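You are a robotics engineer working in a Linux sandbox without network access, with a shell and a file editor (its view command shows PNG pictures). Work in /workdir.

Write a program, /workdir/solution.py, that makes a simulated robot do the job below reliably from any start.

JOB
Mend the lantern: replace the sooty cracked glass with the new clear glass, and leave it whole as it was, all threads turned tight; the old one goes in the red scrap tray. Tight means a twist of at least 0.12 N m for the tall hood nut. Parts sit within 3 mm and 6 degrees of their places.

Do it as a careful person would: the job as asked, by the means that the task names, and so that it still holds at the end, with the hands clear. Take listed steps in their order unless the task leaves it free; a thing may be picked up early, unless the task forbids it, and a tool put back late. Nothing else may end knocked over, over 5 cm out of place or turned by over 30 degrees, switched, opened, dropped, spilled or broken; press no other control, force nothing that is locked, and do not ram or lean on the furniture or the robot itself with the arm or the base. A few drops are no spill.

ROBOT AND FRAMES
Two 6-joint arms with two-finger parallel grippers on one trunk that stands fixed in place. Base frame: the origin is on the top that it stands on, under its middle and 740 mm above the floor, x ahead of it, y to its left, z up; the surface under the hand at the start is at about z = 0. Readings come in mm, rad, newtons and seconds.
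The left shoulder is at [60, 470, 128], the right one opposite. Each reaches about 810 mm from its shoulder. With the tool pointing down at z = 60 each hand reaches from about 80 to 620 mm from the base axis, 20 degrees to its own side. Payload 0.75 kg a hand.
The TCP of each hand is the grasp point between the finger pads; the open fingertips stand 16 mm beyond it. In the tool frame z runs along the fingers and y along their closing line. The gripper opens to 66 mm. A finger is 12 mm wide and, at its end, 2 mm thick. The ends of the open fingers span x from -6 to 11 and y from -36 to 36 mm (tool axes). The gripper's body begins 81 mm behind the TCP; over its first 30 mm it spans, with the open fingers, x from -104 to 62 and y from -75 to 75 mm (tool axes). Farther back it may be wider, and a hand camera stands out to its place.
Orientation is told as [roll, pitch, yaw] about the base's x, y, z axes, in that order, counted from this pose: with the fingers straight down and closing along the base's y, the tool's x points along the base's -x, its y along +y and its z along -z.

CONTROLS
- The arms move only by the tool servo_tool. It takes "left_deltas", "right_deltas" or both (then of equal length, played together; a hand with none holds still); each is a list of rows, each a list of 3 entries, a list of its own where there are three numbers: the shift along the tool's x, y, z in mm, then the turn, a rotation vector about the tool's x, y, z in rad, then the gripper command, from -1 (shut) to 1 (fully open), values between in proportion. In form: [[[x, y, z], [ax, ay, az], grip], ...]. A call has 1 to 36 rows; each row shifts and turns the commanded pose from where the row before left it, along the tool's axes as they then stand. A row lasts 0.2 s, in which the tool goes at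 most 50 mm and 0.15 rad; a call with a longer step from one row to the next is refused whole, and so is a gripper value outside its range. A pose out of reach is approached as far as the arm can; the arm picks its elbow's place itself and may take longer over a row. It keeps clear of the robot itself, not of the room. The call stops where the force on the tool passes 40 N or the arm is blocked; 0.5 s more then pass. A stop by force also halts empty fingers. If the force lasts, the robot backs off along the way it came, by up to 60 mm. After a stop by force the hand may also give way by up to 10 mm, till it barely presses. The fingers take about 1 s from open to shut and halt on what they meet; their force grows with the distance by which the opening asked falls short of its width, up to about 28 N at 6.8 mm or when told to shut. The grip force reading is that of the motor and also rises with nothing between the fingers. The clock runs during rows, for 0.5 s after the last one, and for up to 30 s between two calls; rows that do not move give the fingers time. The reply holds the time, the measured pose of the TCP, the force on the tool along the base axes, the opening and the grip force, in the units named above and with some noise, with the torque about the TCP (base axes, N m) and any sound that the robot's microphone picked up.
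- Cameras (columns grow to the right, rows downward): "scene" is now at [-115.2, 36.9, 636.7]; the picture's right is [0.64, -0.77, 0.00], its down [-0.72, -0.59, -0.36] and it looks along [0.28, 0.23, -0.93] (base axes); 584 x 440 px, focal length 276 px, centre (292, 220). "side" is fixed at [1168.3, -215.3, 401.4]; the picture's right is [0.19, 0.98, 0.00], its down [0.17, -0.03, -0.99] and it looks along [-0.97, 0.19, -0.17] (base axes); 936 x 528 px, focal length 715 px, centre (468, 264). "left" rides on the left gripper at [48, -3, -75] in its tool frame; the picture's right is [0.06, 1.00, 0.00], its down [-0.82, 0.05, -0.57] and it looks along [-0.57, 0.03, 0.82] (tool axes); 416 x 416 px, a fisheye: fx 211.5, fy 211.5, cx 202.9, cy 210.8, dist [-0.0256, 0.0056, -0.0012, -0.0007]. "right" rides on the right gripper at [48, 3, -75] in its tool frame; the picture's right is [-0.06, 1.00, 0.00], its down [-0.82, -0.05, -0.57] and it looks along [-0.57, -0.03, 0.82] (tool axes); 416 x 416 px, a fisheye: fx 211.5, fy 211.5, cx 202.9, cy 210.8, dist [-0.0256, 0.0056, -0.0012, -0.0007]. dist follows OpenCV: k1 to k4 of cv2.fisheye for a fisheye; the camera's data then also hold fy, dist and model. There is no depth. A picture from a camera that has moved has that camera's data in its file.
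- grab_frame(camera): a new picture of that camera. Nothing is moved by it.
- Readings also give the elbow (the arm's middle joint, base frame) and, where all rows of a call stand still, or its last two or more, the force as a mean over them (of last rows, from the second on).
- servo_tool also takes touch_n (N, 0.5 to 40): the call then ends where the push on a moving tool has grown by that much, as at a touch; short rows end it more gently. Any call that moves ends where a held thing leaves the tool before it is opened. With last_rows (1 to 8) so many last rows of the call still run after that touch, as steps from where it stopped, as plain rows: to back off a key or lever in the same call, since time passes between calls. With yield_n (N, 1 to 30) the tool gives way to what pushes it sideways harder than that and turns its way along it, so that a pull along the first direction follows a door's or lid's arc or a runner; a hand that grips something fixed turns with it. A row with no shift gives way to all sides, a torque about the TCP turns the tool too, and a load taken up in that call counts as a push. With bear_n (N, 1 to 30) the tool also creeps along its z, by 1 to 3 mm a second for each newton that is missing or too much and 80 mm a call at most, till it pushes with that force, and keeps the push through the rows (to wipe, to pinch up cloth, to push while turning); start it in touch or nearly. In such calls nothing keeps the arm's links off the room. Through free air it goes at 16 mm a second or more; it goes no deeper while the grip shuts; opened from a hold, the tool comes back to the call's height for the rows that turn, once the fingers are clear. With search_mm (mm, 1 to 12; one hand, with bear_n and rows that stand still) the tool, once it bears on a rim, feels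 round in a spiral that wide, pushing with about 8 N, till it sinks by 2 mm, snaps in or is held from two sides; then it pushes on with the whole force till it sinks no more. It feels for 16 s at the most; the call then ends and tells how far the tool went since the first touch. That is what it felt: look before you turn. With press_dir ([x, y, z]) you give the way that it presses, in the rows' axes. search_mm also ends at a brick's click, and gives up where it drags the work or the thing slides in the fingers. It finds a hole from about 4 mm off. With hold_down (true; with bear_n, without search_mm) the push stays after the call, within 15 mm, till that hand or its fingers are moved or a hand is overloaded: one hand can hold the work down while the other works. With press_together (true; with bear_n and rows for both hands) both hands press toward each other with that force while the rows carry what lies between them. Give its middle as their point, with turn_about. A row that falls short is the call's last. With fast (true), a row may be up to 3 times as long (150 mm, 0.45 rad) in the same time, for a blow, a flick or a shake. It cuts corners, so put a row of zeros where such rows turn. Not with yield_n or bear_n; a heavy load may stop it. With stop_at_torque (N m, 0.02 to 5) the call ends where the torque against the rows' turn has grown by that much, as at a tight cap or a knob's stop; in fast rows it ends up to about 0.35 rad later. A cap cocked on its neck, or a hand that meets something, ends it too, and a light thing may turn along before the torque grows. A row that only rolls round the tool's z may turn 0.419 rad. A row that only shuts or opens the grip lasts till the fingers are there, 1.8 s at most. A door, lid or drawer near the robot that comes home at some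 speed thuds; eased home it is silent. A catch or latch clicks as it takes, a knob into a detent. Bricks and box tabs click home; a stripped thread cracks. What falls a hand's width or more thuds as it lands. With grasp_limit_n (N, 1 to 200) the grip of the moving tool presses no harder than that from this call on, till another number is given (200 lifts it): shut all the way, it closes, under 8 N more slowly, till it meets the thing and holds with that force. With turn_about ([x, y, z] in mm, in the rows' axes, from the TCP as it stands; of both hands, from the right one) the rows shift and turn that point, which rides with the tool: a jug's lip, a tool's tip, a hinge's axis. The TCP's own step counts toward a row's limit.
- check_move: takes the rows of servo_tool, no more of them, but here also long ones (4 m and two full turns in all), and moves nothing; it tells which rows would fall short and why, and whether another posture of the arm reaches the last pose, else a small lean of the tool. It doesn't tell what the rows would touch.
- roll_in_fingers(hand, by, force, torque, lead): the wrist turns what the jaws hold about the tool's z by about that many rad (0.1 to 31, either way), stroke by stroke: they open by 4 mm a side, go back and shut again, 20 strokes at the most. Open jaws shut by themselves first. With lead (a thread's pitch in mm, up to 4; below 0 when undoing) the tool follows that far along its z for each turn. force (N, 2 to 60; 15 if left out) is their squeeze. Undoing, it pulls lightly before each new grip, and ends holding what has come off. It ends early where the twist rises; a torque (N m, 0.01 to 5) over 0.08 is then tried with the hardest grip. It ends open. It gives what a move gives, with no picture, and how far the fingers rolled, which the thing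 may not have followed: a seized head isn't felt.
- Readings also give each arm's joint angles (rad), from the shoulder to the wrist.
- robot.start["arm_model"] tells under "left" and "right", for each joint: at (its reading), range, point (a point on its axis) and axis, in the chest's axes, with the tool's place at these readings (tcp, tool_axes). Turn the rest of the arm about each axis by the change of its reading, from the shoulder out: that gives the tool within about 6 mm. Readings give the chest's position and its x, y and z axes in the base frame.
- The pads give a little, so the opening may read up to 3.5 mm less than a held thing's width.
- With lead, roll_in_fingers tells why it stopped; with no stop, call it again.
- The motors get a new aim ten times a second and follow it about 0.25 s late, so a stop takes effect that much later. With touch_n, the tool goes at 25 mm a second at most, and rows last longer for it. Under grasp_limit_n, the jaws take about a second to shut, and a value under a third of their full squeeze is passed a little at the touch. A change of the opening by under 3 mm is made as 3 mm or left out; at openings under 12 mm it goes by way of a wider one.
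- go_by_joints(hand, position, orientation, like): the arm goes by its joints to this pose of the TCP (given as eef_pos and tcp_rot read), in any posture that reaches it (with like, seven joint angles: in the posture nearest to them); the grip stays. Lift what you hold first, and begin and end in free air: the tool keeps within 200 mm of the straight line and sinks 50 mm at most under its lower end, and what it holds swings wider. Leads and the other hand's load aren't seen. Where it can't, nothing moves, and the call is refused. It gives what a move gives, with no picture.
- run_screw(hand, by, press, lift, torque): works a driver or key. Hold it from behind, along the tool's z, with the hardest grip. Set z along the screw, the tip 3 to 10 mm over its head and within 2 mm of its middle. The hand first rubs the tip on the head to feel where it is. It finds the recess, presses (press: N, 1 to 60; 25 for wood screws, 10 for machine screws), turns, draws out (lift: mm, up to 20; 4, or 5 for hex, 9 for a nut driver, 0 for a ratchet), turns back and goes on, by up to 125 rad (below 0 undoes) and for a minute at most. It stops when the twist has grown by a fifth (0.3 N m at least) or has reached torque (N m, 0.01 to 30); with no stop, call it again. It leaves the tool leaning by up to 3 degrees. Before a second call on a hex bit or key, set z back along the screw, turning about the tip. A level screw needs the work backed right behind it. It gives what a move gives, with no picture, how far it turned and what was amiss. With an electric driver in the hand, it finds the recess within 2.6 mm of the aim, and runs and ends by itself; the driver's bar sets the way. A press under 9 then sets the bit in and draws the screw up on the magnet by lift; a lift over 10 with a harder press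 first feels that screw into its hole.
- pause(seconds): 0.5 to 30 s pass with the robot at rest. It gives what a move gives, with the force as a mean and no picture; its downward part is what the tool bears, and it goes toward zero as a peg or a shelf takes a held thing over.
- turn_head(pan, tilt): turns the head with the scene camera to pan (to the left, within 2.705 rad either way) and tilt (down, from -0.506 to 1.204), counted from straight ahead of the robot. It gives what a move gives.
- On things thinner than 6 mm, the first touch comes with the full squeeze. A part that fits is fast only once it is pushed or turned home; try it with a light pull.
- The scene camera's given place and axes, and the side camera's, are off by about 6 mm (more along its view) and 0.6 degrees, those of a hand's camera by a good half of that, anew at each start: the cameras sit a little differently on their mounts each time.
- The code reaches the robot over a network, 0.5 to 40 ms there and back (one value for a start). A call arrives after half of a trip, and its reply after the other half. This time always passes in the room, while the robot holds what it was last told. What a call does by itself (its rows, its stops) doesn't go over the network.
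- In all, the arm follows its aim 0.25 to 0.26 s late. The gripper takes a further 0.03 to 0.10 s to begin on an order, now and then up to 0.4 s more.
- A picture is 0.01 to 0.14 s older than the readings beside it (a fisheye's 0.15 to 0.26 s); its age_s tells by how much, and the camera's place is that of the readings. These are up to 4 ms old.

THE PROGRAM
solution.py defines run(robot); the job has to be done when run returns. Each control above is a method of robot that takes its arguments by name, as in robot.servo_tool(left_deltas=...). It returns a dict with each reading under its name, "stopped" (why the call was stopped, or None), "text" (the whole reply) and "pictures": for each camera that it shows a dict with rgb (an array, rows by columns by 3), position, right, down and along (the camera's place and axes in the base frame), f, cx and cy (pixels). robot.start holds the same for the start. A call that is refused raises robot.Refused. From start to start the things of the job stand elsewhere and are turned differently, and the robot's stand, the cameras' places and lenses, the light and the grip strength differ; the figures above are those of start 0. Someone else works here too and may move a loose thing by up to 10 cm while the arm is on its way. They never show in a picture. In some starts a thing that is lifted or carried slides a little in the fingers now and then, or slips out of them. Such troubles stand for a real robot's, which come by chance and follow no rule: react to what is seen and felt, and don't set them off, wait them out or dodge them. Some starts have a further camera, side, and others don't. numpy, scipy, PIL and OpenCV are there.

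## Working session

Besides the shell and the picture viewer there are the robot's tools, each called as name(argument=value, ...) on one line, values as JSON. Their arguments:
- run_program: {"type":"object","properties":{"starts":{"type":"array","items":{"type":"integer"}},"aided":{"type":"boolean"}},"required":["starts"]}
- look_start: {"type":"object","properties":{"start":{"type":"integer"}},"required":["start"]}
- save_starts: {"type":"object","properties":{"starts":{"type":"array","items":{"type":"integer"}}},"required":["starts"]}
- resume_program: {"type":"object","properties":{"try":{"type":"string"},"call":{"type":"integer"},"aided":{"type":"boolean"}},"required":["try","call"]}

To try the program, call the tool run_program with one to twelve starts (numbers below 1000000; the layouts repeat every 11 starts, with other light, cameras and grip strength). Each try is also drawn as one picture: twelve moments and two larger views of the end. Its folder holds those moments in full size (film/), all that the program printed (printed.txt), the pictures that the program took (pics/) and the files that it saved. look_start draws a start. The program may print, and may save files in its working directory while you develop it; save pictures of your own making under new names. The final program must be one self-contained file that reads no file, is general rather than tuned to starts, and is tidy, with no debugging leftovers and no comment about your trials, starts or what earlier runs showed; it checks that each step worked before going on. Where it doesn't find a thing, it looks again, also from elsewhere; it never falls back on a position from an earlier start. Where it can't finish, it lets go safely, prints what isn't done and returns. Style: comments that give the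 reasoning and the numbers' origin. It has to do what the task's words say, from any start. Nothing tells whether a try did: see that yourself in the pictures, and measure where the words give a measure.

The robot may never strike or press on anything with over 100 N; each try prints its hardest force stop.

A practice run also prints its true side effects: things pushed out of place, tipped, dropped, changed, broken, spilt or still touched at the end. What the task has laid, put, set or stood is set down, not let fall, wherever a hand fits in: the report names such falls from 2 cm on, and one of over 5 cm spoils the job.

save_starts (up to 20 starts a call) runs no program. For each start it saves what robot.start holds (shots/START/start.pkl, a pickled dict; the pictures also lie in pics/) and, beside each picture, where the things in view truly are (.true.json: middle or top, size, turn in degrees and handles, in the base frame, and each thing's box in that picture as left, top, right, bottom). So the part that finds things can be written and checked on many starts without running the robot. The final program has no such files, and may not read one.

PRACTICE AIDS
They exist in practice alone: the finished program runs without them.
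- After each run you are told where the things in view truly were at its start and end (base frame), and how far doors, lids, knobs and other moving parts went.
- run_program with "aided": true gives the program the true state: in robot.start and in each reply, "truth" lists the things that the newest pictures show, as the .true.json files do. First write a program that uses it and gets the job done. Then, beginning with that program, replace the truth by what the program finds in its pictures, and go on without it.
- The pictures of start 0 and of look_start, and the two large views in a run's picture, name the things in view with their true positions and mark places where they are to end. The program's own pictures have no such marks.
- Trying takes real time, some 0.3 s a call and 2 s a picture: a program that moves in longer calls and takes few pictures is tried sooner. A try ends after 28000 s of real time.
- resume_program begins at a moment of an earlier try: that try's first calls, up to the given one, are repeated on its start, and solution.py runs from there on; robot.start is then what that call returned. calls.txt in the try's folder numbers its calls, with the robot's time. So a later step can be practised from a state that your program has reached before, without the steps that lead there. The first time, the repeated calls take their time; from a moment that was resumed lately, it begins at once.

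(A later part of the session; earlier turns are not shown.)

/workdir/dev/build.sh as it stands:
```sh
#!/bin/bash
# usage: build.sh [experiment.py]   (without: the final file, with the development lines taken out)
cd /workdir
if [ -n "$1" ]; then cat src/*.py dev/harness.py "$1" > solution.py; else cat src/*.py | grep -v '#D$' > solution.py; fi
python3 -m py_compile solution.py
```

```bash
cd /workdir && sed -n 301,690p src/60_job.py
```

```text
        # It may have drawn the lantern along.  The hood hides that, but lies so low only with both studs through it.
        under = upright(part.pose[:2, 3], self.lantern.pose[2, 3], yaw_of(part.pose))
        if part is self.collar and not self.on_seat(part, part.pose):
            fit = self.near_fit(picture, self.lantern)
            note('  under', fit.support, fit.keyed, fit.seen, twist(inv(self.lantern.pose) @ fit.place) * DEG)  #D
            under = fit.place if self.sure(fit, self.lantern) else self.lantern.pose
        elif not self.on_seat(part, part.pose, under):
            return True
        self.record(self.lantern, under)
        part.seated = self.on_seat(part, part.pose)
        return True

    def on_seat(self, part, place, lantern=None):
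        """Whether a part at this pose is home.  One that is not is 5 mm or 5 degrees off at the least."""
        off = inv((self.lantern.pose if lantern is None else lantern) @ part.slot(0.0)) @ place
        turned = wrap(yaw_of(off), part.kind.period) if part.kind.period else 0.0
        return bool(norm(off[:2, 3]) < 3.2 and off[2, 3] < 3.0 and tilt_of(off) < 0.06 and abs(turned) < 0.07)

    def spot(self, arm, thing, half=130.0):
        """Take a picture and look for a thing in it.  Gives how far it was from its last place, or None."""
        sighting, before = self.sighting, thing.pose
        if thing.mounted and thing.seated:
            sighting = self.seated_sighting
        elif thing.mounted:
            sighting = self.glass_sighting if thing.kind is GLASS else self.cover_sighting
        if not sighting(self.look(arm), thing, half):
            return None
        thing.doubt = 0.0
        return norm(thing.pose[:2, 3] - before[:2, 3])

    @staticmethod
    def sure(fit, thing, needed=SURE):
        """Whether to believe a fit.  Its rings fit a thing however it is turned, so the other edges must agree."""
        if thing.kind is NUT and fit.place[2, 3] > BRIM:        # in the dome's shade its edges are faint
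            needed -= 0.1
        return fit.seen >= 15 and fit.support > needed and (fit.keyed > 0.38 or not thing.kind.period)

    def viewpoint(self, arm, p, ahead, height, turn=0.0, lean=0.0, aside=0.0):
        """A tool pose over the point p, drawn back where that is out of reach; None where there is no room."""
        way = arm.azimuth(p)
        out = max(arm.distance(p) + ahead, 175.0)
        for higher, back in sorted(itertools.product((0, 40, 90, 150), (0, 20, 40, 70, 100, 140)), key=sum):
            xy = arm.links.shoulder[:2] + (out - back) * heading(way) + aside * heading(way + np.pi / 2)
            T = pointing_down([*xy, p[2] + height + higher], arm.azimuth(xy) + turn, lean)
            if out - back >= 175 and arm.reaches(T) and self.room.gaps(arm, [arm.cal.readings_for(T)])[0] > 25:
                return T
        return None

    def find(self, arm, thing):
        """Find a thing with the hand camera: from over its last place, else from other sides and higher up."""
        def shows_from(T, half):
            self.glimpse = None
            if T is not None:
                self.room.travel(arm, T)
            return T is not None and self.spot(arm, thing, half) is not None

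        self.use(arm)
        whole = self.lantern if thing.mounted else thing
        near = [(0, 0, 45, 0), (0, 0, 45, 1.2)] * (thing.mounted and not thing.seated)
        for ahead, aside, height, turn in near + VIEWS:
            half = 65.0 + height        # the higher the view, the wider the search
            T = self.viewpoint(arm, whole.pose[:3, 3], ahead, height + whole.doubt / 2, turn, aside=aside)
            if shows_from(T, half):
                return
            if self.glimpse is not None and shows_from(self.viewpoint(arm, self.glimpse, -25, 90, -turn), half):
                return
        raise Trouble("the %s is not to be found" % thing.name)

    def use(self, arm):
        for other in self.arms:
            if other is not arm:
                self.room.stow(other)

    def calibrate(self, arm, mark):
        """Teach an arm its own errors by looking at its fingers, and at one thing from several poses."""
        self.use(arm)
        arm.cal.begin(mark.pose)
        arm.open_to(66)
        # Ahead, height, turn, lean: first from well above, as the arm may be 25 mm off; the leaning view tells
        # the forearm's errors from the wrist's, the turned ones the wrist's from the camera's.
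        views = [(-30, 130, 0, 0), (-120, 90, 0, 0.3), (0, 75, 0, 0), (0, 75, 1.3, 0), (0, 75, -1.3, 0),
                 (-60, 120, 0.6, 0), (-70, 90, -0.6, 0.2), (40, 100, 0, -0.15)]
        low = 45 * (mark.rest < 100)        # a flat thing is larger, and fills the picture from farther off
        for ahead, height, turn, lean in views * 3:
            T = self.viewpoint(arm, mark.pose[:3, 3], ahead, height + low, turn, lean)
            if T is None:
                continue
            self.room.travel(arm, T)
            picture, known = arm.look(at_fingers=True), len(arm.cal.sightings)
            fit = locate(picture, self.shape_of(mark), mark.pose, ASKEW, offsets(6.0, 1.5), WIDE)
            if known < 2 or fit.support < 0.7:
                fit = best_of([fit, self.far_fit(picture, mark, 140.0, ASKEW, np.arange(-28.0, 29.0, 7.0))])
            note('sight', mark.name, fit.support, fit.keyed, fit.seen, twist(inv(mark.pose) @ fit.place) * DEG)  #D
            if not self.sure(fit, mark) or fit.seen < 60:
                continue
            shift = norm(fit.place[:2, 3] - mark.pose[:2, 3])
            self.record(mark, fit.place)
            if not known or shift > (25 if known == 1 else 8):      # more than is left of the arm's error: it was moved
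                start = arm.cal.mark()[:2, 3] if not known and shift < 45 else mark.pose[:2, 3]
                arm.cal.begin(upright(start, mark.rest, yaw_of(mark.pose)))
            fit.pose = inv(picture.pose) @ mark.pose
            worst = arm.cal.saw_mark(arm.q, fit)
            self.record(mark, arm.cal.mark())
            if known >= 2:
                self.room.add_to_map(picture)
            note('  cal', worst, np.degrees(arm.cal.values[:6]), arm.cal.values[6:9], mark.pose[:3, 3])  #D
            if len(arm.cal.sightings) >= 6:
                if worst < 6 and arm.cal.fingers:
                    arm.calibrated = True
                    return
                arm.cal.begin(mark.pose)
        raise Trouble("the %s arm gets no steady view of the %s" % (arm.side, mark.name))

    # -- choosing how to take a thing

    def place_at(self, thing, goal):
        """A thing's pose at a goal, which is the lantern, the tray or a point of the table."""
        if goal is self.lantern:
            return goal.pose @ thing.slot(0.0)
        if goal is self.tray:
            return upright(goal.pose[:2, 3], TRAY_FLOOR + thing.kind.height, yaw_of(goal.pose))
        return upright(goal, thing.kind.height)

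    @staticmethod
    def lift(kind, on_lantern):
        """How far a thing is lifted straight up: over the tray's rim, or 10 mm over what it passes on the lantern."""
        if not on_lantern:
            return 35.0
        return (COLLAR.seat if kind is HOOD else TANK.height) + 10.0 - (kind.seat - kind.height)

    def efforts(self, arm, thing, place, on_lantern, lean, spare=0.0):
        """For each of TURNS, how awkward it is to hold a thing at this place and to lift it clear; inf if impossible.

        spare is the reach that has to be left over.
        """
        kind = thing.kind
        grips = [place @ pointing_down([0, 0, kind.grip_z], turn, lean) for turn in TURNS]
        top, out = self.lift(kind, on_lantern) + 5, spare * heading(arm.azimuth(place[:3, 3]))
        low, high = ([arm.cal.readings_for(moved(T, z * UP)) for T in grips] for z in (-5, top))
        possible = np.array([arm.links.allows(a) and arm.links.allows(b) and arm.reaches(moved(T, [*out, top]))
                             for a, b, T in zip(low, high, grips)])
        skip = [thing, self.other(arm)] + (self.assembly() if on_lantern else [self.tray, self.board] * (kind is GLASS))
        gap = np.minimum(self.room.gaps(arm, low, skip), self.room.gaps(arm, high, skip))
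        above = self.room.gaps(arm, [arm.cal.readings_for(moved(T, 110 * UP)) for T in grips], skip)     # the way in
        # On the lantern the fingers close across the line of the studs: the camera then sees both, and beside
        # the glass the fingers have room for 45 degrees either way.
        across = np.abs(np.sin(TURNS)) * (on_lantern and kind is not NUT)
        effort = np.abs(np.array(low)[:, 5]) + 6 * ramp(np.minimum(gap, above), 35, 8) + 4 * lean + 3 * across
        return np.where(possible & (gap > 8) & (across < (0.72 if kind is GLASS else 2)), effort, np.inf)

    def best_grip(self, arm, thing, goal, source=None):
        """The least effort to take a thing to a goal, and the turn and lean of the grip for it."""
        options, keyed = [], goal is self.lantern and thing.kind.period
        start = (thing.pose, thing.mounted) if source is None else (self.place_at(thing, source), False)
        spare = 18.0 * (thing.kind is GLASS)        # a glass may change hands, and each arm has its own idea of a place
        for lean in (0.0, 0.2, 0.4) if thing.kind is GLASS else (0.0,):     # leaning out adds 40 and 80 mm of reach
            leaving = self.efforts(arm, thing, self.place_at(thing, goal), goal is self.lantern, lean, spare)
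            total = self.efforts(arm, thing, *start, lean, spare * (source is not None))
            total += leaving if keyed else leaving.min()
            options.append((total.min(), TURNS[total.argmin()], lean))
        return min(options)

    def assembly(self):
        return [self.lantern] + [part for part in self.parts if part.mounted]

    def other(self, arm):
        return self.arms[arm is self.arms[0]]

    def handover(self, thing, goal, giver, taker):
        """A place where one arm can leave a thing for the other, or for a new grip of its own; None if there is none."""
        places = self.room.free_places(thing, [giver, taker], self.lantern.pose[:3, 3], 14)
        options = [(self.best_grip(giver, thing, p)[0] + self.best_grip(taker, thing, goal, p)[0] + 0.1 * i, i, p)
                   for i, p in enumerate(places)]
        return min(options)[2] if options and min(options)[0] < np.inf else None

    def parking(self, arm, thing):
        """A place on the table for a part.  Room is kept for handing over, and for the larger parts to come."""
        middle, kept = self.lantern.pose[:3, 3], []
        if self.other(arm).distance(middle) > 500 and thing.kind is not GLASS:
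            kept += [(*p, 60.0) for p in self.room.free_places(self.old, self.arms, middle + [150, 0, 0], 1)]
        for part in (self.hood, self.collar):
            if part.mounted and part.kind.radius > thing.kind.radius:
                kept += [(*p, 70.0) for p in self.room.free_places(part, [arm], middle, 1, kept)]
        for spared in (kept, []):
            for p in self.room.free_places(thing, [arm], middle, 30, spared):
                if self.efforts(arm, thing, self.place_at(thing, p), False, 0.0).min() < 1.0:
                    return p
        raise Trouble("there is no room for the %s" % thing.name)

    # -- taking and leaving

    def take(self, arm, thing, goal):
        """Grip a thing that has just been seen, and lift it clear.  Gives whether the hand has it."""
        kind = thing.kind
        if not kind.period and not thing.mounted:       # a round thing's turn counts from the arm's own direction
            thing.pose = thing.pose @ pose(R=rot_z(arm.azimuth(thing.pose[:3, 3]) - yaw_of(thing.pose)))
        effort, turn, lean = self.best_grip(arm, thing, goal)
        note('grip', thing.name, effort, turn, lean)  #D
        if effort == np.inf:
            return False
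        grip = pointing_down([0, 0, kind.grip_z], turn, lean)
        arm.open_to(kind.opening)
        if not self.reach_round(arm, thing, lambda: thing.pose @ grip):
            return False
        arm.shut(kind.squeeze)
        status(arm, 'shut')  #D
        if abs(arm.width - kind.width) > 4:
            self.withdraw(arm, thing)
            return False
        height = self.lift(kind, thing.mounted)
        self.hold(arm, thing, turn, lean)
        arm.go(moved(arm.tool, height * UP), 4.0)
        self.look(arm)
        return True

    @staticmethod
    def clear_of(thing, T, by=12.0):
        """The tool pose T drawn up along a thing till the fingertips are this far over it, and over the studs."""
        top = max(thing.kind.span(thing.pose)[1], TANK.height * thing.mounted)
        axis = thing.pose[:3, 2] if stands(thing.pose) else UP
        return moved(T, axis * max(top + by - apply(T, (0, 0, 16))[2], 0))

    def reach_round(self, arm, thing, grip):
        """Bring the open fingers down round a thing, to the tool pose grip(), with a last look from just above."""
        planned = grip()
        self.room.travel(arm, self.clear_of(thing, planned))
        off = self.spot(arm, thing)
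        if off is None or off > 8 or norm(twist(inv(planned) @ grip())[3:]) > 0.25:
            return False
        arm.settle(self.clear_of(thing, grip()), within=1.0, heights=4.0)
        # First till the fingertips are 10 mm down its side: should they land on it, they press with 20 N at the most.
        for T in [self.clear_of(thing, grip(), -10.0)] + [grip()] * bool(stands(thing.pose)):
            note('  from', arm.miss(T, PADS[:3, 3])[0], arm.force)  #D
            if arm.go(T, 6.0) or (arm.tool[2, 3] - T[2, 3] > 4 and arm.force[2] > 9):       # friction gives up to 5 N
                note('  BLOCKED', arm.miss(T, PADS[:3, 3])[0], np.degrees(arm.miss(T, PADS[:3, 3])[1]), arm.force, truth(thing))  #D
                self.withdraw(arm, thing)
                return False
        if stands(thing.pose):
            arm.settle(grip(), PADS[:3, 3], 0.6)
        else:       # the fingertips end so near to what it lies on that they have to feel their way
            arm.lower(grip(), PADS[:3, 3], within=0.8, beyond=0.0)
        return True

    def withdraw(self, arm, thing):
        """Open, and go up till the fingertips are over what they held."""
        if arm.grip == -1:
            arm.open_to(max(thing.kind.opening, arm.width + 11))
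        arm.go(self.clear_of(thing, arm.tool, 14.0), 6.0)

    @staticmethod
    def hold(arm, thing, turn=None, lean=0.0):
        """From now on a thing counts as being in the hand, gripped with this turn (else as it stands) and lean."""
        arm.turn = wrap(yaw_of(arm.tool @ pose(R=FINGERS_DOWN)) - yaw_of(thing.pose)) if turn is None else turn
        arm.lean_out = lean
        arm.load, arm.grasp = thing, inv(arm.tool) @ thing.pose
        thing.pose, thing.mounted = None, False

    def release(self, arm, goal):
        """From now on what the hand held counts as standing at a goal; the next look has to bear that out."""
        thing, arm.load = arm.load, None
        thing.pose, thing.mounted, thing.doubt = arm.tool @ arm.grasp, goal is self.lantern, 2.0
        thing.rest, thing.rise = self.place_at(thing, goal)[2, 3], THREAD * (thing.mounted and thing.kind is NUT)
        thing.seated = thing.kind is NUT

    def offer(self, arm, goal, turn, attempt=0):
        """Let what the hand holds down at a goal till it bears.  Gives its height over its place, or None.

        turn is the grip's turn in the frame of that place.
        """
        thing, kind, guided = arm.load, arm.load.kind, goal is self.lantern
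        top, entry = self.lift(kind, guided), ENTRY[kind] if guided else 0.0
        # After two misses the aim itself is likely to be off, so it is varied by about the holes' play.
        aside = 0.8 * heading(2.1 * attempt) * (attempt >= 2)

        def tool(height):
            return moved(self.place_at(thing, goal) @ pose(R=rot_z(turn - arm.turn)) @ inv(arm.grasp), [*aside, height])

        if isinstance(goal, Thing) and not any(self.sight_past(arm, goal, lambda: tool(top + 3)) for _ in range(4)):
            return None
        if not (arm.reaches(tool(top)) and arm.reaches(tool(0.0))):
            return None
        self.room.travel(arm, tool(top))
        if not guided:
            self.look(arm)
        if top > entry + 16:
            arm.settle(tool(top), within=1.0, heights=4.0)
            arm.go(tool(entry + 12), 6.0)
            if guided:
                self.look(arm)
        bottom = apply(arm.grasp, (0, 0, -kind.height))
        if guided and kind is NUT:      # it stops on its thread's start, and from 4 N on it slides up in the fingers
            height = arm.lower(tool(THREAD), bottom, entry - THREAD, 0.3, beyond=2.0, bearing_n=2.5)
        else:
            height = arm.lower(tool(0.0), bottom, entry, 0.3 if guided else 2.0, STUD_X * bool(guided and kind.period))
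        status(arm, 'lowered %.1f' % height)  #D
        return height

    def leave(self, arm, goal):
        """Set what the hand holds down at a goal and let go.  Gives whether it went down all the way."""
        thing, kind, guided = arm.load, arm.load.kind, goal is self.lantern
        for attempt in range(7 if guided else 2):
            efforts = self.efforts(arm, thing, self.place_at(thing, goal), guided, arm.lean_out)
            height = self.offer(arm, goal, arm.turn if guided and kind.period else TURNS[efforts.argmin()], attempt)
            if height is None:
                break
            down = height < 6.0         # away from the lantern the arm's heights are good to 3 mm
            if guided:                  # a part that is held up on one side slides or swings in the fingers
                self.look(arm)
                place = arm.tool @ arm.grasp
                down = self.on_seat(thing, place, pose([*place[:2, 3], goal.pose[2, 3]], goal.pose[:3, :3]))
                note('  down', down, twist(inv(self.place_at(thing, goal)) @ place) * DEG)  #D
            if down:
                self.release(arm, goal)
                self.withdraw(arm, thing)
                if self.spot(arm, thing) is None:
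                    self.find_again(arm, thing)
                note('left', thing.name, thing.pose[:3, 3], thing.seated, truth(thing), truth(self.lantern))  #D
                return True
            arm.go(moved(arm.tool, (self.lift(kind, guided) - height) * UP), 4.0)
            if guided and abs(tilt_of(arm.grasp) - arm.lean_out) > 0.12:
                break
        return False

    def park(self, arm, place=None):
        """Set what the hand holds down on the table."""
        for _ in range(3):
            place = self.parking(arm, arm.load) if place is None else place
            if self.leave(arm, place):
                return
            self.room.bare &= norm(self.room.grid - place) > 50         # something lies there after all
            place = None
        raise Trouble("the %s cannot be set down" % arm.load.name)

    def sight_past(self, arm, goal, over):
        """Look at a goal past what the hand holds, from beside the tool pose over().  Gives whether it is unmoved."""
        shift = np.array(ASIDE[arm.load.kind] if goal is self.lantern else (0, 70, 0))
        views = [moved(over(), over()[:3, :3] @ (shift * [1, s, 1]) * [1, 1, 0]) for s in (1, -1)]
        views = [T for T in views if arm.reaches(T)] or [over()]
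        if not arm.reaches(views[0]):
            return False
        gaps = self.room.gaps(arm, [arm.cal.readings_for(T) for T in views], self.assembly())
        self.room.travel(arm, views[np.argmax(np.minimum(gaps, 50) - [0.01 * arm.distance(T[:3, 3]) for T in views])])
        off = self.spot(arm, goal)
        if off is None:
            self.find(arm, goal)
        return off is not None and off < 4

    def bring(self, thing, goal=None):
        """Take a thing to the lantern, to the tray, or (with no goal) to a free place on the table."""
        for _ in range(14):
            if self.arrived(thing, goal):
                return
            arm, stop = self.choose_arm(thing, goal)
            note('bring', thing.name, arm.side, getattr(stop, 'name', stop))  #D
            if not arm.calibrated:
                self.calibrate(arm, min((self.tray, self.board), key=lambda mark: arm.distance(mark.pose[:3, 3])))
            if stop is self.tray:
                self.find(arm, stop)
            self.find(arm, thing)
            if stop is None or not stands(thing.pose):
                self.rescue(arm, thing)
            elif self.take(arm, thing, stop):
                if not isinstance(stop, Thing):
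                    self.park(arm, stop)
                elif not self.leave(arm, stop):         # a new grip may do better
                    self.park(arm)
                    if stop is self.lantern and thing is not self.new:
                        self.check_under(arm, thing)
        raise Trouble("the %s does not get to its place" % thing.name)

    def check_under(self, arm, part):
        """A part that does not go on may meet the one under it askew."""
        under = self.parts[self.parts.index(part) - 1]
        under.seated = False
        self.find_again(arm, under)
        self.bring(under, self.lantern)

    def choose_arm(self, thing, goal):
        """The arm for a thing's next move, and where to: the goal, a place on the table, or None if it has fallen."""
        nearest = sorted(self.arms, key=lambda arm: arm.distance(thing.pose[:3, 3]))
        if not stands(thing.pose):
            return nearest[0], None
        if goal is None:
            return self.main, self.parking(self.main, thing)
        # Only the main arm has learnt its errors at the lantern, so the close fit of the holes is left to it.
        able = [self.main] if thing.kind.period else self.arms
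        efforts = [self.best_grip(arm, thing, goal)[0] + 2 * (not arm.calibrated) for arm in able]
        if min(efforts) < np.inf:
            return able[int(np.argmin(efforts))], goal
        for giver in nearest:
```

```bash
cd /workdir && sed -n 691,1060p src/60_job.py
```

```text
            stop = self.handover(thing, goal, giver, self.main if thing.kind.period else self.other(giver))
            if stop is not None:
                return giver, stop
        raise Trouble("no way is found to get the %s to the %s" % (thing.name, goal.name))

    def arrived(self, thing, goal):
        """Whether a thing was last seen at its goal: home on the lantern, or on the tray's floor within its walls."""
        if goal is self.tray:
            off = apply(inv(goal.pose) @ thing.pose, (0, 0, -thing.kind.height / 2))
            flat = tilt_of(thing.pose) < 0.1 or tilt_of(thing.pose) > np.pi / 2 - 0.1
            return flat and np.all(np.abs(off[:2]) < [34, 24]) and thing.kind.span(thing.pose)[0] < TRAY_FLOOR + 8
        return thing.mounted and thing.seated if goal is self.lantern else not thing.mounted

    def find_again(self, arm, thing):
        """Find a thing that was let go: on the lantern if it was there, else on the table below."""
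        last = thing.pose
        if thing.mounted:
            with contextlib.suppress(Trouble):
                return self.find(arm, thing)
            thing.rest, thing.pose = thing.kind.height, upright(last[:2, 3], thing.kind.height, yaw_of(last))
            thing.mounted, thing.doubt = False, 30.0
        self.find(arm, thing)

    def recover(self):
        """Find again what has slipped out of a hand."""
        arm = next(arm for arm in self.arms if arm.load)
        thing, last = arm.load, arm.tool @ arm.grasp
        note('SLIP', thing.name, last[:3, 3])  #D
        over_seat = norm(last[:2, 3] - self.place_at(thing, self.lantern)[:2, 3]) < 25
        goal = self.lantern if over_seat else last[:2, 3]
        self.release(arm, goal)
        thing.pose = self.place_at(thing, goal) if over_seat else upright(goal, thing.rest, yaw_of(last))
        thing.doubt = 5.0 if over_seat else 30.0
        arm.go(moved(arm.tool, 30 * UP), 6.0)       # before they open: the shut fingers may be inside a tube
        arm.open_to(thing.kind.opening)
        self.find_again(arm, thing)
        note('found', thing.name, thing.pose[:3, 3], truth(thing))  #D

    # -- the nuts.  The wrist turns them in strokes; a roll above 0 turns a nut down.

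    def sweep(self, arm, nut):
        """The least and the greatest yaw between which the hand can turn freely over a nut."""
        p = self.place_at(nut, self.lantern)[:3, 3] + NUT.grip_z * UP
        yaws = arm.azimuth(p) + np.linspace(-2.7, 2.7, 37)      # the wrist's range, less its reading's error
        joints = [arm.cal.readings_for(pointing_down(p, yaw)) for yaw in yaws]
        free = self.room.gaps(arm, joints, self.assembly() + [nut]) > 15
        runs = [list(run) for clear, run in itertools.groupby(range(len(yaws)), key=lambda i: free[i]) if clear]
        longest = yaws[max(runs, key=len, default=[])]
        if len(longest) < 6:
            raise Trouble("there is no room to turn the " + nut.name)
        return longest[0], longest[-1]

    def grip_nut(self, arm, nut, way, squeeze):
        """Shut the fingers squarely on a nut on its stud, for a stroke down (way 1) or up (-1).  Gives its angle."""
        def grip():
            return pointing_down(nut.pose[:3, 3] + NUT.grip_z * UP, yaws[way > 0])

        for _ in range(6):
            if arm.grip == -1:          # still shut on it from the last stroke
                yaws = self.sweep(arm, nut)
                arm.open_to(NUT.opening)
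                arm.roll(arm.links.sign * (arm.cal.readings_for(grip())[5] - arm.q[5]))
            else:
                self.find(arm, nut)
                arm.open_to(NUT.opening)
                yaws = self.sweep(arm, nut)
                if not self.reach_round(arm, nut, grip):
                    continue
            # A few newtons sideways shift the whole lantern, so every stroke starts from a new look.
            if self.spot(arm, nut) is not None and norm(arm.miss(grip(), PADS[:3, 3])[0][:2]) < 6:
                arm.settle(grip(), PADS[:3, 3], 0.45)
                miss = norm(arm.miss(grip(), PADS[:3, 3])[0][:2])  #D
                arm.shut(squeeze)
                note('gripped', nut.name, 'miss', miss, 'rise', nut.rise, 'w', arm.width, truth(nut), truth(self.lantern))  #D
                if abs(arm.width - NUT.width) < 4:
                    return yaws[1] - yaws[0]
            self.withdraw(arm, nut)
        raise Trouble("the %s cannot be gripped" % nut.name)

    def held_rise(self, arm):
        """How far the nut in the hand is over its seat, by a new picture in which the lantern may be tipped.

        The brim alone looks the same tipped as shifted, so the fit keeps the stud under the nut.
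        """
        picture, nut = self.look(arm), arm.load
        held, stud = arm.tool @ arm.grasp, self.lantern.pose @ pose([nut.stud, 0, 0])
        shape, guess = self.shape_of(self.lantern).at(-nut.stud, 0.0), pose([*held[:2, 3], stud[2, 3]], stud[:3, :3])
        trials = offsets(heights=(0.0, 2.0, 4.0, 6.0), turns=(-0.04, 0.0, 0.04))
        fit = best_of(locate(picture, shape, guess @ pose(R=rot_y(tip)), TIPPED, trials, WIDE)
                      for tip in (0.0, -0.05 * np.sign(nut.stud)))
        rise = (inv(fit.place if fit.support > 0.5 else stud) @ held)[2, 3] - nut.slot(0.0)[2, 3]
        note('held rise', rise, fit.support, fit.seen, fit.place[2, 3], np.degrees(tilt_of(fit.place)), truth(nut))  #D
        return rise

    def comes_away(self, arm):
        """Try the nut in the hand with a light pull.  One that is fast is left on its stud, still gripped.

        A free nut rises from the hood as far as the hand does.  On a fast one the fingers slide, or the lantern tips.
        """
        nut, before, z = arm.load, self.held_rise(arm), arm.tool[2, 3]
        for height in (6.0, 11.0):      # the longer pull only if the short one leaves a doubt
            for _ in range(4):
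                if arm.tool[2, 3] < z + height - 1.5:
                    arm.go(moved(arm.tool, (z + height - arm.tool[2, 3]) * UP), 2.0)
            lifted = arm.tool[2, 3] - z
            share = (self.held_rise(arm) - before) / max(lifted, 3.0)
            if not 0.3 < share < 0.8:
                break
        if share > 0.6:
            return True
        arm.go(moved(arm.tool, -lifted * UP), 2.0)
        self.release(arm, self.lantern)
        nut.rise, nut.doubt = before, 0.0
        nut.pose = self.lantern.pose @ nut.slot()
        return False

    def take_off(self, nut):
        """Turn a nut off its stud and stand it on the table."""
        arm, turned = self.main, 0.0
        for _ in range(3 if nut.mounted and nut.rise < 1.5 else 0):
            # A tight nut lets go within 0.7 rad.  Pressed down meanwhile, the lantern does not turn along.
            self.grip_nut(arm, nut, -1, HARDEST)
            arm.roll(-0.7, 0.1, bear_n=6)
            status(arm, 'broke')  #D
            if arm.steady_twist(3) > -0.09:     # the light grip's limit
                break
        while nut.mounted:
            angle = self.grip_nut(arm, nut, -1, NUT.squeeze)
            arm.roll(-angle)
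            turned += PITCH * angle / (2 * np.pi)
            # The fingers must not open on a free nut, so the pulls begin early: its rise is measured to about 0.3 mm.
            if max(nut.rise + PITCH * angle / (2 * np.pi), turned - 1.0) > THREAD - 0.6:
                self.hold(arm, nut)
                if self.comes_away(arm):
                    arm.go(moved(arm.tool, 12 * UP), 4.0)
                    self.park(arm)
                elif turned > 3 * THREAD:
                    raise Trouble("the %s does not come off" % nut.name)
        self.rescue(arm, nut)

    def hood_is_askew(self, arm):
        """Whether a hood that no nut holds yet has one side up on a stud.  It then leans by 0.1 rad."""
        if any(nut.mounted for nut in self.nuts):
            return False
        fit = self.askew_fit(self.look(arm), self.hood, self.hood.pose)
        note('  hood', fit.support, np.degrees(tilt_of(fit.place)))  #D
        return fit.support > 0.7 and tilt_of(fit.place) > 0.06

    def set_on(self, nut):
        """Set a nut on its stud and give it a first stroke, till a pull shows that its thread has taken."""
        arm = self.main
        for attempt in range(12):
            if not arm.load:
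                self.find(arm, nut)
                self.rescue(arm, nut)
            if nut.mounted:             # it has slipped on to its stud
                angle = self.grip_nut(arm, nut, 1, NUT.squeeze)
                self.hold(arm, nut)
            else:
                if not arm.load and not self.take(arm, nut, self.lantern):
                    continue
                low, high = self.sweep(arm, nut)
                angle = high - low
                if self.offer(arm, self.lantern, high - yaw_of(self.lantern.pose), attempt) is None:
                    continue
            if self.hood_is_askew(arm):
                arm.go(moved(arm.tool, 14 * UP), 4.0)
                self.park(arm)
                self.check_under(arm, nut)
                continue
            if self.held_rise(arm) < (THREAD + ENTRY[NUT]) / 2:         # else it stands on the stud's top
                arm.roll(angle)
            if not self.comes_away(arm):
                return
            arm.go(moved(arm.tool, 6 * UP), 4.0)
            if attempt % 4 == 3 or tilt_of(arm.grasp) > 0.12 or arm.width < NUT.width - 3:
                self.park(arm)          # a new grip may do better
        raise Trouble("the thread of the %s does not take" % nut.name)

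    @staticmethod
    def wrench(arm, angle, friction, seated):
        """Turn the gripped nut on in small steps, with the hardest grip.  Gives the greatest twist that it has borne.

        On its seat the twist rises by 0.3 N m a radian, till the lantern turns along on the table or the fingers
        slip; that spares the thread.  Slipping fingers roll off the nut within 0.3 rad, so the stroke ends as soon
        as the twist has had time to rise, or falls off.
        """
        arm.shut(HARDEST)
        arm.go(moved(arm.tool, -4.0 * UP), 2.0)         # some 8 N down, so that the lantern holds on to the table
        twists, borne = [0.0], 0.0
        while angle > 0.3 and borne < MARGINS[0] * TIGHT and sum(t > 0.75 * TIGHT for t in twists) < 9:
            step = 0.06 if seated or max(twists[-2:]) > 0.05 else 0.25
            angle -= step
            if arm.roll(step):
                break
            twists.append((arm.steady_twist(3) if arm.twisting > friction + 0.04 else arm.twisting) - friction)
            borne = max(borne, np.mean(twists[-2:]))
            note('twist %.3f' % twists[-1], 'friction %.3f' % friction, step)  #D
            if borne > 0.75 * TIGHT and twists[-1] < 0.55 * borne:
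                break
        return borne

    def tighten(self, nut):
        """Run a nut down and turn it tight.  A twist that it has borne proves that, since it would else give way."""
        arm, idle, borne = self.main, [], []
        for _ in range(30):
            angle = self.grip_nut(arm, nut, 1, NUT.squeeze)
            if nut.rise > 1.6 and not borne:            # a stroke's 0.7 mm, and twice the error of the measured rise
                if not arm.roll(angle, stop_at_torque=0.1):
                    idle.append(arm.steady_twist(3))
                    continue
            friction = np.clip(np.median(idle or [0.03]), 0.0, 0.05)       # the wrist's own, as a free nut shows it
            twist = self.wrench(arm, angle, friction, bool(borne))
            if twist > 0.75 * TIGHT or borne:
                borne.append(twist)
                self.withdraw(arm, nut)
                if max(borne) > MARGINS[len(borne) - 1] * TIGHT:
                    note('TIGHT', nut.name, nut.rise, np.array(borne) * 1000, truth(nut), truth(self.lantern))  #D
                    if nut.rise > 2.5:
                        raise Trouble("the %s has stuck above its seat" % nut.name)
                    return
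                if len(borne) == len(MARGINS):
                    break
        raise Trouble("the %s does not get tight" % nut.name)

    # -- a nut or a glass that has fallen

    @staticmethod
    def loose_grip(kind, place, turn, lean):
        """The tool pose that grips such a thing anywhere.  For one on its side, the turn counts from its axis."""
        lying = tilt_of(place) > 0.8
        by_head = kind is NUT and not (lying and abs(np.sin(turn)) > 0.5)       # else end to end
        handle = apply(place, (0, 0, -6.0 if by_head else -kind.height / 2))
        handle[2] = max(handle[2], kind.span(place)[0] + 11.5)
        return pointing_down(handle, turn + bearing(place[:3, 2]) * lying, lean) @ inv(TIPS)

    def strain(self, arm, thing, T):
        """How awkward it is to have the tool at T and to lift it from there; inf if impossible."""
        joints = [arm.cal.readings_for(moved(T, z * UP)) for z in (3.0, 45.0)]
        lean = -np.arcsin(T[2, 0])
        if not all(arm.links.allows(q) for q in joints) or not np.min(SWINGS) - 0.06 < lean < np.max(SWINGS) + 0.06:
            return np.inf
        gap = self.room.gaps(arm, joints, [thing]).min()
        return abs(joints[0][5]) / 2 + 6 * ramp(gap, 30, 2) if gap > 2 else np.inf

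    def best_swing(self, arm, thing, place):
        """The least effort to get a thing at this place nearer to upright, and the turn and the two leans for it."""
        options, kind = [], thing.kind
        turns = TURNS[::2] if tilt_of(place) < 0.8 else TURNS[::6] if kind is NUT else TURNS[::12]  # a glass is too long
        for turn, (lean, after) in itertools.product(turns, SWINGS):
            T = self.loose_grip(kind, place, turn, lean)
            swung = self.loose_grip(kind, place, turn, after) @ inv(T) @ place
            gain = swung[2, 2] - place[2, 2] if kind is NUT else abs(swung[2, 2]) - abs(place[2, 2])
            if gain > -0.5:     # a hand that leans forward has its camera low, and sees the thing less well
                options.append((self.strain(arm, thing, T) + 5 * (1 - gain) + 1.5 * max(lean, 0), turn, lean, after))
        return min(options)

    @staticmethod
    def laid(arm, xy, yaw, lean):
        """The pose in which what the hand holds rests on the table, with the tool at about this yaw and lean."""
        R, kind = (pointing_down((0, 0, 0), yaw, lean) @ arm.grasp)[:3, :3], arm.load.kind
        axis = UP * R[2, 2] if abs(R[2, 2]) > 0.7 else np.r_[R[:2, 2], np.clip(R[2, 2], 0, SLANT * (kind is NUT))]
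        R = rot_exp(np.cross(R[:, 2], axis / norm(axis))) @ R
        place = pose([*xy, 0], R) @ pose(kind.height / 2 * UP)
        return moved(place, -kind.span(place)[0] * UP)

    def lay_down(self, arm, lean):
        """Set what the hand holds down with this lean, at a place and heading from which it is easy to take again."""
        thing, options = arm.load, []
        if thing.kind is GLASS and (pointing_down((0, 0, 0), 0.0, lean) @ arm.grasp)[2, 2] < -0.7:     # its ends are alike
            arm.grasp = arm.grasp @ pose(-GLASS.height * UP, rot_y(np.pi))
        for i, xy in enumerate(self.room.free_places(thing, [arm], arm.tool[:3, 3], 15)):
            for yaw in TURNS[::2]:
                place = self.laid(arm, xy, yaw, lean)
                effort = self.strain(arm, thing, place @ inv(arm.grasp))
                if effort < np.inf:
                    further = 0 if stands(place) else self.best_swing(arm, thing, place)[0]
                    options.append((effort + further, i, yaw, xy))
            if options and min(options)[0] < 2.5:
                break
        if not options:
            raise Trouble("there is no room for the %s" % thing.name)
        _, _, yaw, xy = min(options)
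        self.room.travel(arm, moved(self.laid(arm, xy, yaw, lean) @ inv(arm.grasp), 20 * UP))
        self.look(arm)
        arm.lower(self.laid(arm, xy, yaw, lean) @ inv(arm.grasp), TIPS[:3, 3], within=2.0)
        status(arm, 'laid')  #D
        self.release(arm, xy)
        thing.doubt = 12.0      # it may roll or topple
        self.withdraw(arm, thing)

    def rescue(self, arm, thing):
        """See that a loose thing stands where the hand can take it; a quarter turn at a time rights it."""
        kind = thing.kind
        for _ in range(8):
            if thing.mounted or stands(thing.pose) and (kind is not NUT or thing.pose[2, 3] < BRIM
                                                        and self.efforts(arm, thing, thing.pose, False, 0.0).min() < np.inf):
                return
            arm.open_to(kind.height + 12)
            effort, turn, lean, after = self.best_swing(arm, thing, thing.pose)
            note('rescue', thing.name, thing.pose[:3, 3], thing.pose[:3, 2], effort, turn, lean, after, truth(thing))  #D
            if effort < np.inf and self.reach_round(arm, thing, lambda: self.loose_grip(kind, thing.pose, turn, lean)):
                arm.shut(kind.squeeze)
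                status(arm, 'shut')  #D
                if kind.width - 4 < arm.width < kind.height + 4:
                    self.hold(arm, thing)
                    arm.go(moved(arm.tool, 25 * UP), 4.0)
                    self.look(arm)
                    self.lay_down(arm, after)
                else:
                    self.withdraw(arm, thing)
            self.find(arm, thing)
        raise Trouble("the fallen %s cannot be stood up" % thing.name)

    # -- the whole

    def steps(self):
        """What is to be done, in order.  A step that is begun again takes up from the state that it finds."""
        yield "find the things", self.survey
        yield "look the lantern over", lambda: self.calibrate(self.main, self.lantern)
        for nut in self.nuts:
            yield "take off the " + nut.name, functools.partial(self.take_off, nut)
        for part in (self.hood, self.collar):
            yield "take off the " + part.name, functools.partial(self.bring, part)
        yield "put the old glass in the tray", functools.partial(self.bring, self.old, self.tray)
        for part in (self.new, self.collar, self.hood):
            yield "put on the " + part.name, functools.partial(self.bring, part, self.lantern)
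        for nut in self.nuts:
            yield "put on the " + nut.name, functools.partial(self.set_on, nut)
            yield "tighten the " + nut.name, functools.partial(self.tighten, nut)
        yield "take the hands away", lambda: self.room.stow(self.main)

    def do(self, step):
        for _ in range(6):
            try:
                return step()
            except Slip:
                self.recover()
        raise Trouble("things keep slipping out of the fingers")

    def let_go(self):
        """Leave the work safely: what is held goes on the table, and the open hands draw back."""
        for arm in self.arms:
            with contextlib.suppress(Trouble, Slip, arm.robot.Refused):
                if arm.load:
                    self.park(arm)
            with contextlib.suppress(Trouble, Slip, arm.robot.Refused):
                if arm.load:            # no free place is in reach: down where it is, till it bears
                    drop = arm.load.kind.span(arm.tool @ arm.grasp)[0]
                    arm.lower(moved(arm.tool, -drop * UP), PADS[:3, 3], within=5.0)
            arm.load = None
            with contextlib.suppress(Trouble, arm.robot.Refused):
                if arm.grip == -1:
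                    arm.open_to(min(arm.width + 12, 66))
                    arm.go(moved(arm.tool, 35 * UP), 6.0)
                self.room.stow(arm)


def run(robot):
    job = Job(robot)
    steps = list(job.steps())
    for i, (_, step) in enumerate(steps):
        try:
            job.do(step)
        except (Trouble, robot.Refused) as trouble:
            job.let_go()
            print("Stopped: %s.  Not done: %s." % (trouble, "; ".join(name for name, _ in steps[i:])))
            return
    print("The lantern is mended, both nuts are tight, and the old glass is in the tray.")
```

```bash
cd /workdir && sed -n 48,82p src/60_job.py; cat dev/harness.py dev/all.py; cat dev/sum.py
```

```text
        self.nuts = [Thing("first nut", NUT, nut_shape, STUD_X), Thing("second nut", NUT, nut_shape, -STUD_X)]
        self.parts = [self.old, self.new, self.collar, self.hood] + self.nuts
        for part in self.parts:
            part.mounted = part is not self.new
        self.room = Room(robot, self.arms, self.parts + [self.lantern, self.tray, self.board])
        self.main = None        # the arm nearer to the lantern
        self.glimpse = None     # where the last search saw something like what it sought, without being sure

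    # -- what is known

    def shape_of(self, thing):
        if thing is not self.lantern:
            return thing.lying if thing.lying and tilt_of(thing.pose) > 0.8 else thing.shape
        # The clear glass hardly shows against the shiny deck, and a part that may be askew counts only as a cover.
        shapes = [(p, p.shape.at(*p.slot()[[0, 2], 3])) for p in self.parts if p.mounted and p is not self.new]
        return Shape(TANK.shape, *[shape if p.seated and not p.doubt else shape.blank() for p, shape in shapes])

    def record(self, thing, place):
        """Note where a thing is.  One that looks the same when turned is taken to have turned the least."""
        if thing.kind.period and thing.pose is not None:
            turn = yaw_of(place) - yaw_of(thing.pose)
            place = place @ pose(R=rot_z(wrap(turn, thing.kind.period) - turn))
        thing.pose = place
        for part in self.parts:
            if thing is self.lantern and part.mounted and part.seated:
                part.pose = place @ part.slot()

    def survey(self):
        """Find the lantern, the tray and the board from the head, by their colours."""
        for arm in sorted(self.arms, key=lambda a: -abs(a.tool[1, 3])):
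            self.room.stow(arm)
        pictures, wanted = [], [(self.lantern, HOOD, HOOD.seat), (self.tray, TRAY, 25.0), (self.board, BOARD, 8.0)]
        for pans in ((0.0, 1.3, -1.3), (0.6, 2.2, -2.2, -0.6)):
            pictures += self.room.overview(pans)
            for thing, kind, z in wanted:
# development only: logs what the program sees and does
import pickle, time, traceback, re, os
LOG=open('log.txt','w',buffering=1)
DEG=np.array([1,1,1,57.3,57.3,57.3])
NOW={'t':0,'call':0,'pic':0,'truth':{},'job':None}
def note(*a):
    with np.printoptions(precision=1,suppress=True,linewidth=200):
        print('[%d %.0fs p%d]'%(NOW['call'],NOW['t'],NOW['pic']),*[('%.2f'%x if isinstance(x,float) else x) for x in a],file=LOG)
class Spy:
    def __init__(s,r): s._r=r; s.start=r.start; s.Refused=r.Refused
    def __getattr__(s,n):
        f=getattr(s._r,n)
        def g(**k):
            L=f(**k)
            NOW['call']+=1
            if 'time_s' in L: NOW['t']=L['time_s']
            pass
            if L.get('truth') and n=='grab_frame': NOW['truth']=L['truth']
            if L.get('stopped'): note('STOP',n,{a:b for a,b in k.items() if 'deltas' not in a},L['stopped'][:150])
            extra=[l[:200] for l in L['text'].split('\n') if not l.startswith(('time_s','left_','right_','chest','head pan','taken','left joints','right joints','stopped','pictures','paused','waited','stops so far'))]
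            if extra and n not in('check_move','grab_frame','pause'): note('TEXT',n,extra)
            return L
        return g
NAMES={'lantern':'tank','tray':'red scrap','board':'board','old glass':'sooty','new glass':'new clear','collar':'collar','hood':'green hood'}
def truth(th):
    name=NAMES.get(th.name,'nut')
    return ' '.join('T(%d,%d,%d y%d t%d)'%(*t['centre'][:2],t['foot_top_z'][1],t['yaw'],t.get('tilt',0)) for t in (NOW['truth'] or []) if name in t['name'] and 'centre' in t)
_look=Arm.look
def look(self,*a,**k):
    p=_look(self,*a,**k); NOW['pic']+=1;j=NOW['job']
    pickle.dump(dict(n=NOW['pic'],side=self.side,rgb=p.rgb.astype(np.uint8),clear=np.packbits(p.clear>0.5),pose=p.pose,mount=self.cal.mount(),q=self.q,width=self.width,truth=NOW['truth'],
        load=self.load and self.load.name,grasp=self.grasp,things={t.name:(t.pose,t.mounted,t.rise,t.rest) for t in j.room.things},t=NOW['t']),open('pic%03d.pkl'%NOW['pic'],'wb'))
    return p
Arm.look=look
def status(a,tag=''):
    T=a.tool; s=a.side
    note(tag,'p',T[:3,3],'tilt',np.degrees(T[:2,2]),'roll %.2f'%a.q[5],'F',a.force,'tw %.3f'%a.twisting,'w',a.width,a.reply[s+'_gripper_force'])
def save_state(j,i):
    arms=[{k:v for k,v in a.__dict__.items() if k not in('robot','links','cal','reply','load')}|{'load':a.load and a.load.name,'cal':{k:v for k,v in a.cal.__dict__.items() if k not in('links','fingers')}} for a in j.arms]
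    things=[{k:v for k,v in t.__dict__.items() if k not in('kind','shape','lying')} for t in j.room.things]
    pickle.dump(dict(arms=arms,things=things,fixed=j.room.fixed,bare=j.room.bare,main=j.main and j.main.side,call=NOW['call']),open('state%02d.pkl'%i,'wb'))
def load_state(j,path):
    d=pickle.load(open(path,'rb'))
    for t,x in zip(j.room.things,d['things']): t.__dict__.update(x)
    for a,x in zip(j.arms,d['arms']):
        a.cal.__dict__.update(x.pop('cal'));a.cal.fingers=None;a.__dict__.update(x);a.load=a.load and [t for t in j.room.things if t.name==a.load][0]
        if a.side==d['main']: j.main=a
    j.room.fixed,j.room.bare=d['fixed'],d['bare'];NOW['call']=d['call']
def drive(robot,resume=None,last=99):
    """resume=(run dir, step)"""
    j=NOW['job']=Job(Spy(robot));t0=time.time()
    if resume: load_state(j,'/workdir/runs/%s/state%02d.pkl'%resume)
    try:
        for i,(name,step) in enumerate(j.steps()):
            if resume and i<resume[1]: continue
            save_state(j,i);note('STEP',i,name,'real %.0f cpu %.0f'%(time.time()-t0,time.process_time()))
            if i>last: break
            j.do(step)
        else: save_state(j,i+1);note('STEP',i+1,'END')
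    except Exception as e:
        note(traceback.format_exc());print('failed',name,repr(e));j.let_go()
    return j
def run(robot):
    drive(robot)
import re,sys,glob,numpy as np
for d in sorted(sum([glob.glob('/workdir/runs/%s*'%r) for r in sys.argv[1:]],[])):
    step=None;out=[];pos={};last=None;cnt={};pic0=0
    L=open(d+'/log.txt').read().split('\n')
    for i,l in enumerate(L):
        m=re.search(r'p(\d+)\] STEP (\d+)',l)
        if m:
            if step is not None: cnt[step]=int(m.group(1))-pic0
            step=int(m.group(2));pic0=int(m.group(1))
            if last: pos[step]=last
        m=re.findall(r'T\((-?\d+),(-?\d+),1[45]\d y(-?\d+) t\d+\)\s*$',l)
        if m and ('gripped' in l or 'left ' in l or 'TIGHT' in l): last=tuple(map(int,m[-1]))
        if 'SLIP' in l: out.append('%d:SLIP'%step)
        if 'down False' in l: out.append('%d:miss'%step)
        if re.search(r'left .* False',l) and step in(7,8,9) and re.search(r'1[3-7]\d\.\d? ?\] False',l): out.append('%d:ASKEW'%step)
        if 'STOP' in l and 'torque' not in l: out.append('%d:STOP'%step)
        if 'Traceback' in l: out.append('%d:FAIL'%step)
        if 'TIGHT' in l: out.append('tw'+'/'.join(re.findall(r'twist (\S+)','\n'.join(L[i-12:i]))[-3:])+' r'+re.search(r'nut (\S+)',l).group(1))
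    ks=sorted(pos);dr=' '.join('%d:%.0f/%d'%(a,np.hypot(pos[b][0]-pos[a][0],pos[b][1]-pos[a][1]),(pos[b][2]-pos[a][2]+90)%180-90) for a,b in zip(ks,ks[1:]) if np.hypot(pos[b][0]-pos[a][0],pos[b][1]-pos[a][1])>3 or abs(pos[b][2]-pos[a][2])>3)
    print(d[-7:],*out,'| drift',dr,'| pics',*[cnt[k] for k in sorted(cnt)][1:14])
```

```bash
cd /workdir && dev/build.sh && awk 'length>120 {print FILENAME": "FNR": "length": "$0}' solution.py; cat dev/x2.py; cat dev/lib.py dev/t17.py; ls runs/029_start77 runs/029_start74
```

```text
solution.py: 1382: 122:             starts, trials = [], offsets(36.0, 3.0)     # patch by patch, as the outline of its side changes with the view
solution.py: 1639: 121:         """A place where one arm can leave a thing for the other, or for a new grip of its own; None if there is none."""
solution.py: 2091: 121:         turns = TURNS[::2] if tilt_of(place) < 0.8 else TURNS[::6] if kind is NUT else TURNS[::12]  # a glass is too long
solution.py: 2112: 123:         if thing.kind is GLASS and (pointing_down((0, 0, 0), 0.0, lean) @ arm.grasp)[2, 2] < -0.7:     # its ends are alike
solution.py: 2138: 125:                                                         and self.efforts(arm, thing, thing.pose, False, 0.0).min() < np.inf):
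from t17 import *
import sys,time
ims=[]
for a in sys.argv[1:]:
    run,step,n,who=a.split(':');n=int(n)
    j=job(run,int(step),n);p=load(run,n);th=getattr(j,who);t0=time.time()
    f=j.far_fit(p,th,140.,LEANING);mid=apply(f.place,(0,0,-35))
    print(n,'%.2f seen %d shown %.2f'%(f.support,f.seen,f.shown),mid,f.place[:3,2],'%.1fs'%(time.time()-t0),[(t['centre'],t.get('tilt')) for t in tr(p,'sooty' if who=='old' else 'new clear')])
    ims.append(draw(p,[(th.shape if stands(f.place) else th.lying,f.pose,(255,0,0))],k=1.6,crop=[20,20,390,350],gam=0.9))
while len(ims)%3: ims.append(0*ims[0])
Image.fromarray(np.vstack([np.hstack(ims[i:i+3]) for i in range(0,len(ims),3)])).save('m.png')
import sys,glob,pickle,numpy as np,cv2
sys.path.insert(0,'/workdir/dev')
exec("".join(l for f in sorted(glob.glob("/workdir/src/*.py")) for l in open(f) if not l.rstrip().endswith("#D")))
from mont import mont,plot
from PIL import Image
np.set_printoptions(precision=2,suppress=True,linewidth=200)
def rundir(run): return glob.glob('/workdir/runs/'+run+'*')[0] if '_' not in run else '/workdir/runs/'+run.replace('_','_start')
def load(run,n):
    d=pickle.load(open(f'{rundir(run)}/pic{n:03d}.pkl','rb'));T=d['pose']
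    if d['side']=='scene': p=Picture(dict(rgb=d['rgb'],right=T[:3,0],down=T[:3,1],along=T[:3,2],position=T[:3,3],f=d['f'],cx=292,cy=220))
    else: p=Picture(dict(rgb=d['rgb'],right=T[:3,0],down=T[:3,1],along=T[:3,2],position=T[:3,3],f=211.5,cx=202.9,cy=210.8,dist=[-0.0256,0.0056,-0.0012,-0.0007]))
    p.clear=np.unpackbits(d['clear'])[:p.clear.size].reshape(p.clear.shape).astype(np.float32);p.d=d
    return p
def tr(p,name): return [t for t in p.d['truth'] or [] if name in t['name']]
def draw(p,items,k=3,crop=None,gam=0.8):
    """items: (shape, pose in camera frame, colour)"""
    im=cv2.resize((255*(p.rgb/255)**gam).astype(np.uint8),None,fx=k,fy=k,interpolation=cv2.INTER_CUBIC);al=[]
    for sh,T,c in items:
        P=sh.in_sight(T).points if isinstance(sh,Shape) else sh
        uv=p.project(apply(T,P));al.append(uv)
        for u in uv[p.sees(uv)]: cv2.circle(im,tuple(np.round(((u+.5)*k-.5)*16).astype(int)),14,c,-1,cv2.LINE_AA,4)
    if crop is None: return im
    if np.isscalar(crop):
        al=np.vstack(al);m=(al.min(0)+al.max(0))/2;m=np.clip(m,crop/2,np.array(p.rgb.shape[1::-1])-crop/2).astype(int);crop=[m[0]-crop//2,m[1]-crop//2,m[0]+crop//2,m[1]+crop//2]
    return im[int(crop[1]*k):int(crop[3]*k),int(crop[0]*k):int(crop[2]*k)]
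def profile(pics,poses,rs,zs,at=(0,0)):
    a=np.linspace(0,2*np.pi,120,endpoint=False);R,Z=np.meshgrid(rs,zs)
    P=np.stack([at[0]+R[...,None]*np.cos(a),at[1]+R[...,None]*np.sin(a),Z[...,None]+0*a],-1);t=np.stack([-np.sin(a),np.cos(a),0*a],-1);tot=0
    for p,T in zip(pics,poses):
        uv=p.pixels(apply(T,P));al=p.pixels(apply(T,P+.1*t))-uv;al/=norm(al)[...,None]
        s=cv2.GaussianBlur(p.rgb,(0,0),.6);du,dv=(p.sample(uv,cv2.Sobel(s,cv2.CV_32F,*d,scale=1/8)) for d in((1,0),(0,1)))
        g=norm(du*al[...,1:]-dv*al[...,:1])-norm(du*al[...,:1]+dv*al[...,1:]);tot=tot+(p.sees(uv)*g/(np.abs(g)+10)).mean(-1)
    return tot/len(pics)
def peaks(m,rs,zs,n=10):
    from scipy.ndimage import maximum_filter
    i,j=np.nonzero(m==maximum_filter(m,(13,7)));o=np.argsort(-m[i,j])[:n]
    return [(round(float(rs[j[k]]),2),round(float(zs[i[k]]),2),round(float(m[i[k],j[k]]),2)) for k in o]
from lib import *
import os
class R: 
    def __init__(s,st): s.start=st
def job(run,step,n=None):
    st=pickle.load(open('/workdir/shots/0/start.pkl','rb'))
    j=Job(R(st))
    d=pickle.load(open(rundir(run)+'/state%02d.pkl'%step,'rb'))
    for t,x in zip(j.room.things,d['things']): t.__dict__.update(x)
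    for a,x in zip(j.arms,d['arms']):
        a.cal.__dict__.update(x.pop('cal'));a.__dict__.update(x);a.load=None
        if a.side==d['main']: j.main=a
    j.room.fixed,j.room.bare=d['fixed'],d['bare']
    if n:
        p=load(run,n);a=[a for a in j.arms if a.side==p.d['side']][0];a.q=p.d['q'];a.width=p.d['width'];a.grasp=p.d['grasp']
        for t in j.room.things:
            t.pose,t.mounted,t.rise,t.rest=p.d['things'][t.name]
            if t.name==p.d['load']: a.load=t
    return j
if __name__=='__main__':
    n=len(glob.glob(rundir('014_0')+'/pic*.pkl'));step=len(glob.glob(rundir('014_0')+'/state*.pkl'))-1
    j=job('014_0',step,n);a=j.main;print(a.load.name,a.tool[:3,3],a.q)
    p=j.parking(a,a.load);print(p)
    for dz in (0,10,20,40,80): print(dz,j.room.gaps(a,[a.cal.readings_for(moved(a.tool,dz*UP))]),a.reaches(moved(a.tool,dz*UP)),a.cal.readings_for(moved(a.tool,dz*UP)))
runs/029_start74:
calls.txt
film
film.png
log.txt
pic001.pkl
pic002.pkl
pic003.pkl
pic004.pkl
pic005.pkl
pic006.pkl
pic007.pkl
pic008.pkl
pic009.pkl
pic010.pkl
pic011.pkl
pic012.pkl
pic013.pkl
pic014.pkl
pic015.pkl
pics
printed.txt
solution.py
state00.pkl
state01.pkl
state02.pkl
state20.pkl
state22.pkl

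runs/029_start77:
calls.txt
film
film.png
log.txt
pic001.pkl
pic002.pkl
pic003.pkl
pic004.pkl
pic005.pkl
pic006.pkl
pic007.pkl
pic008.pkl
pic009.pkl
pic010.pkl
pic011.pkl
pic012.pkl
pics
printed.txt
solution.py
state00.pkl
state01.pkl
state02.pkl
```

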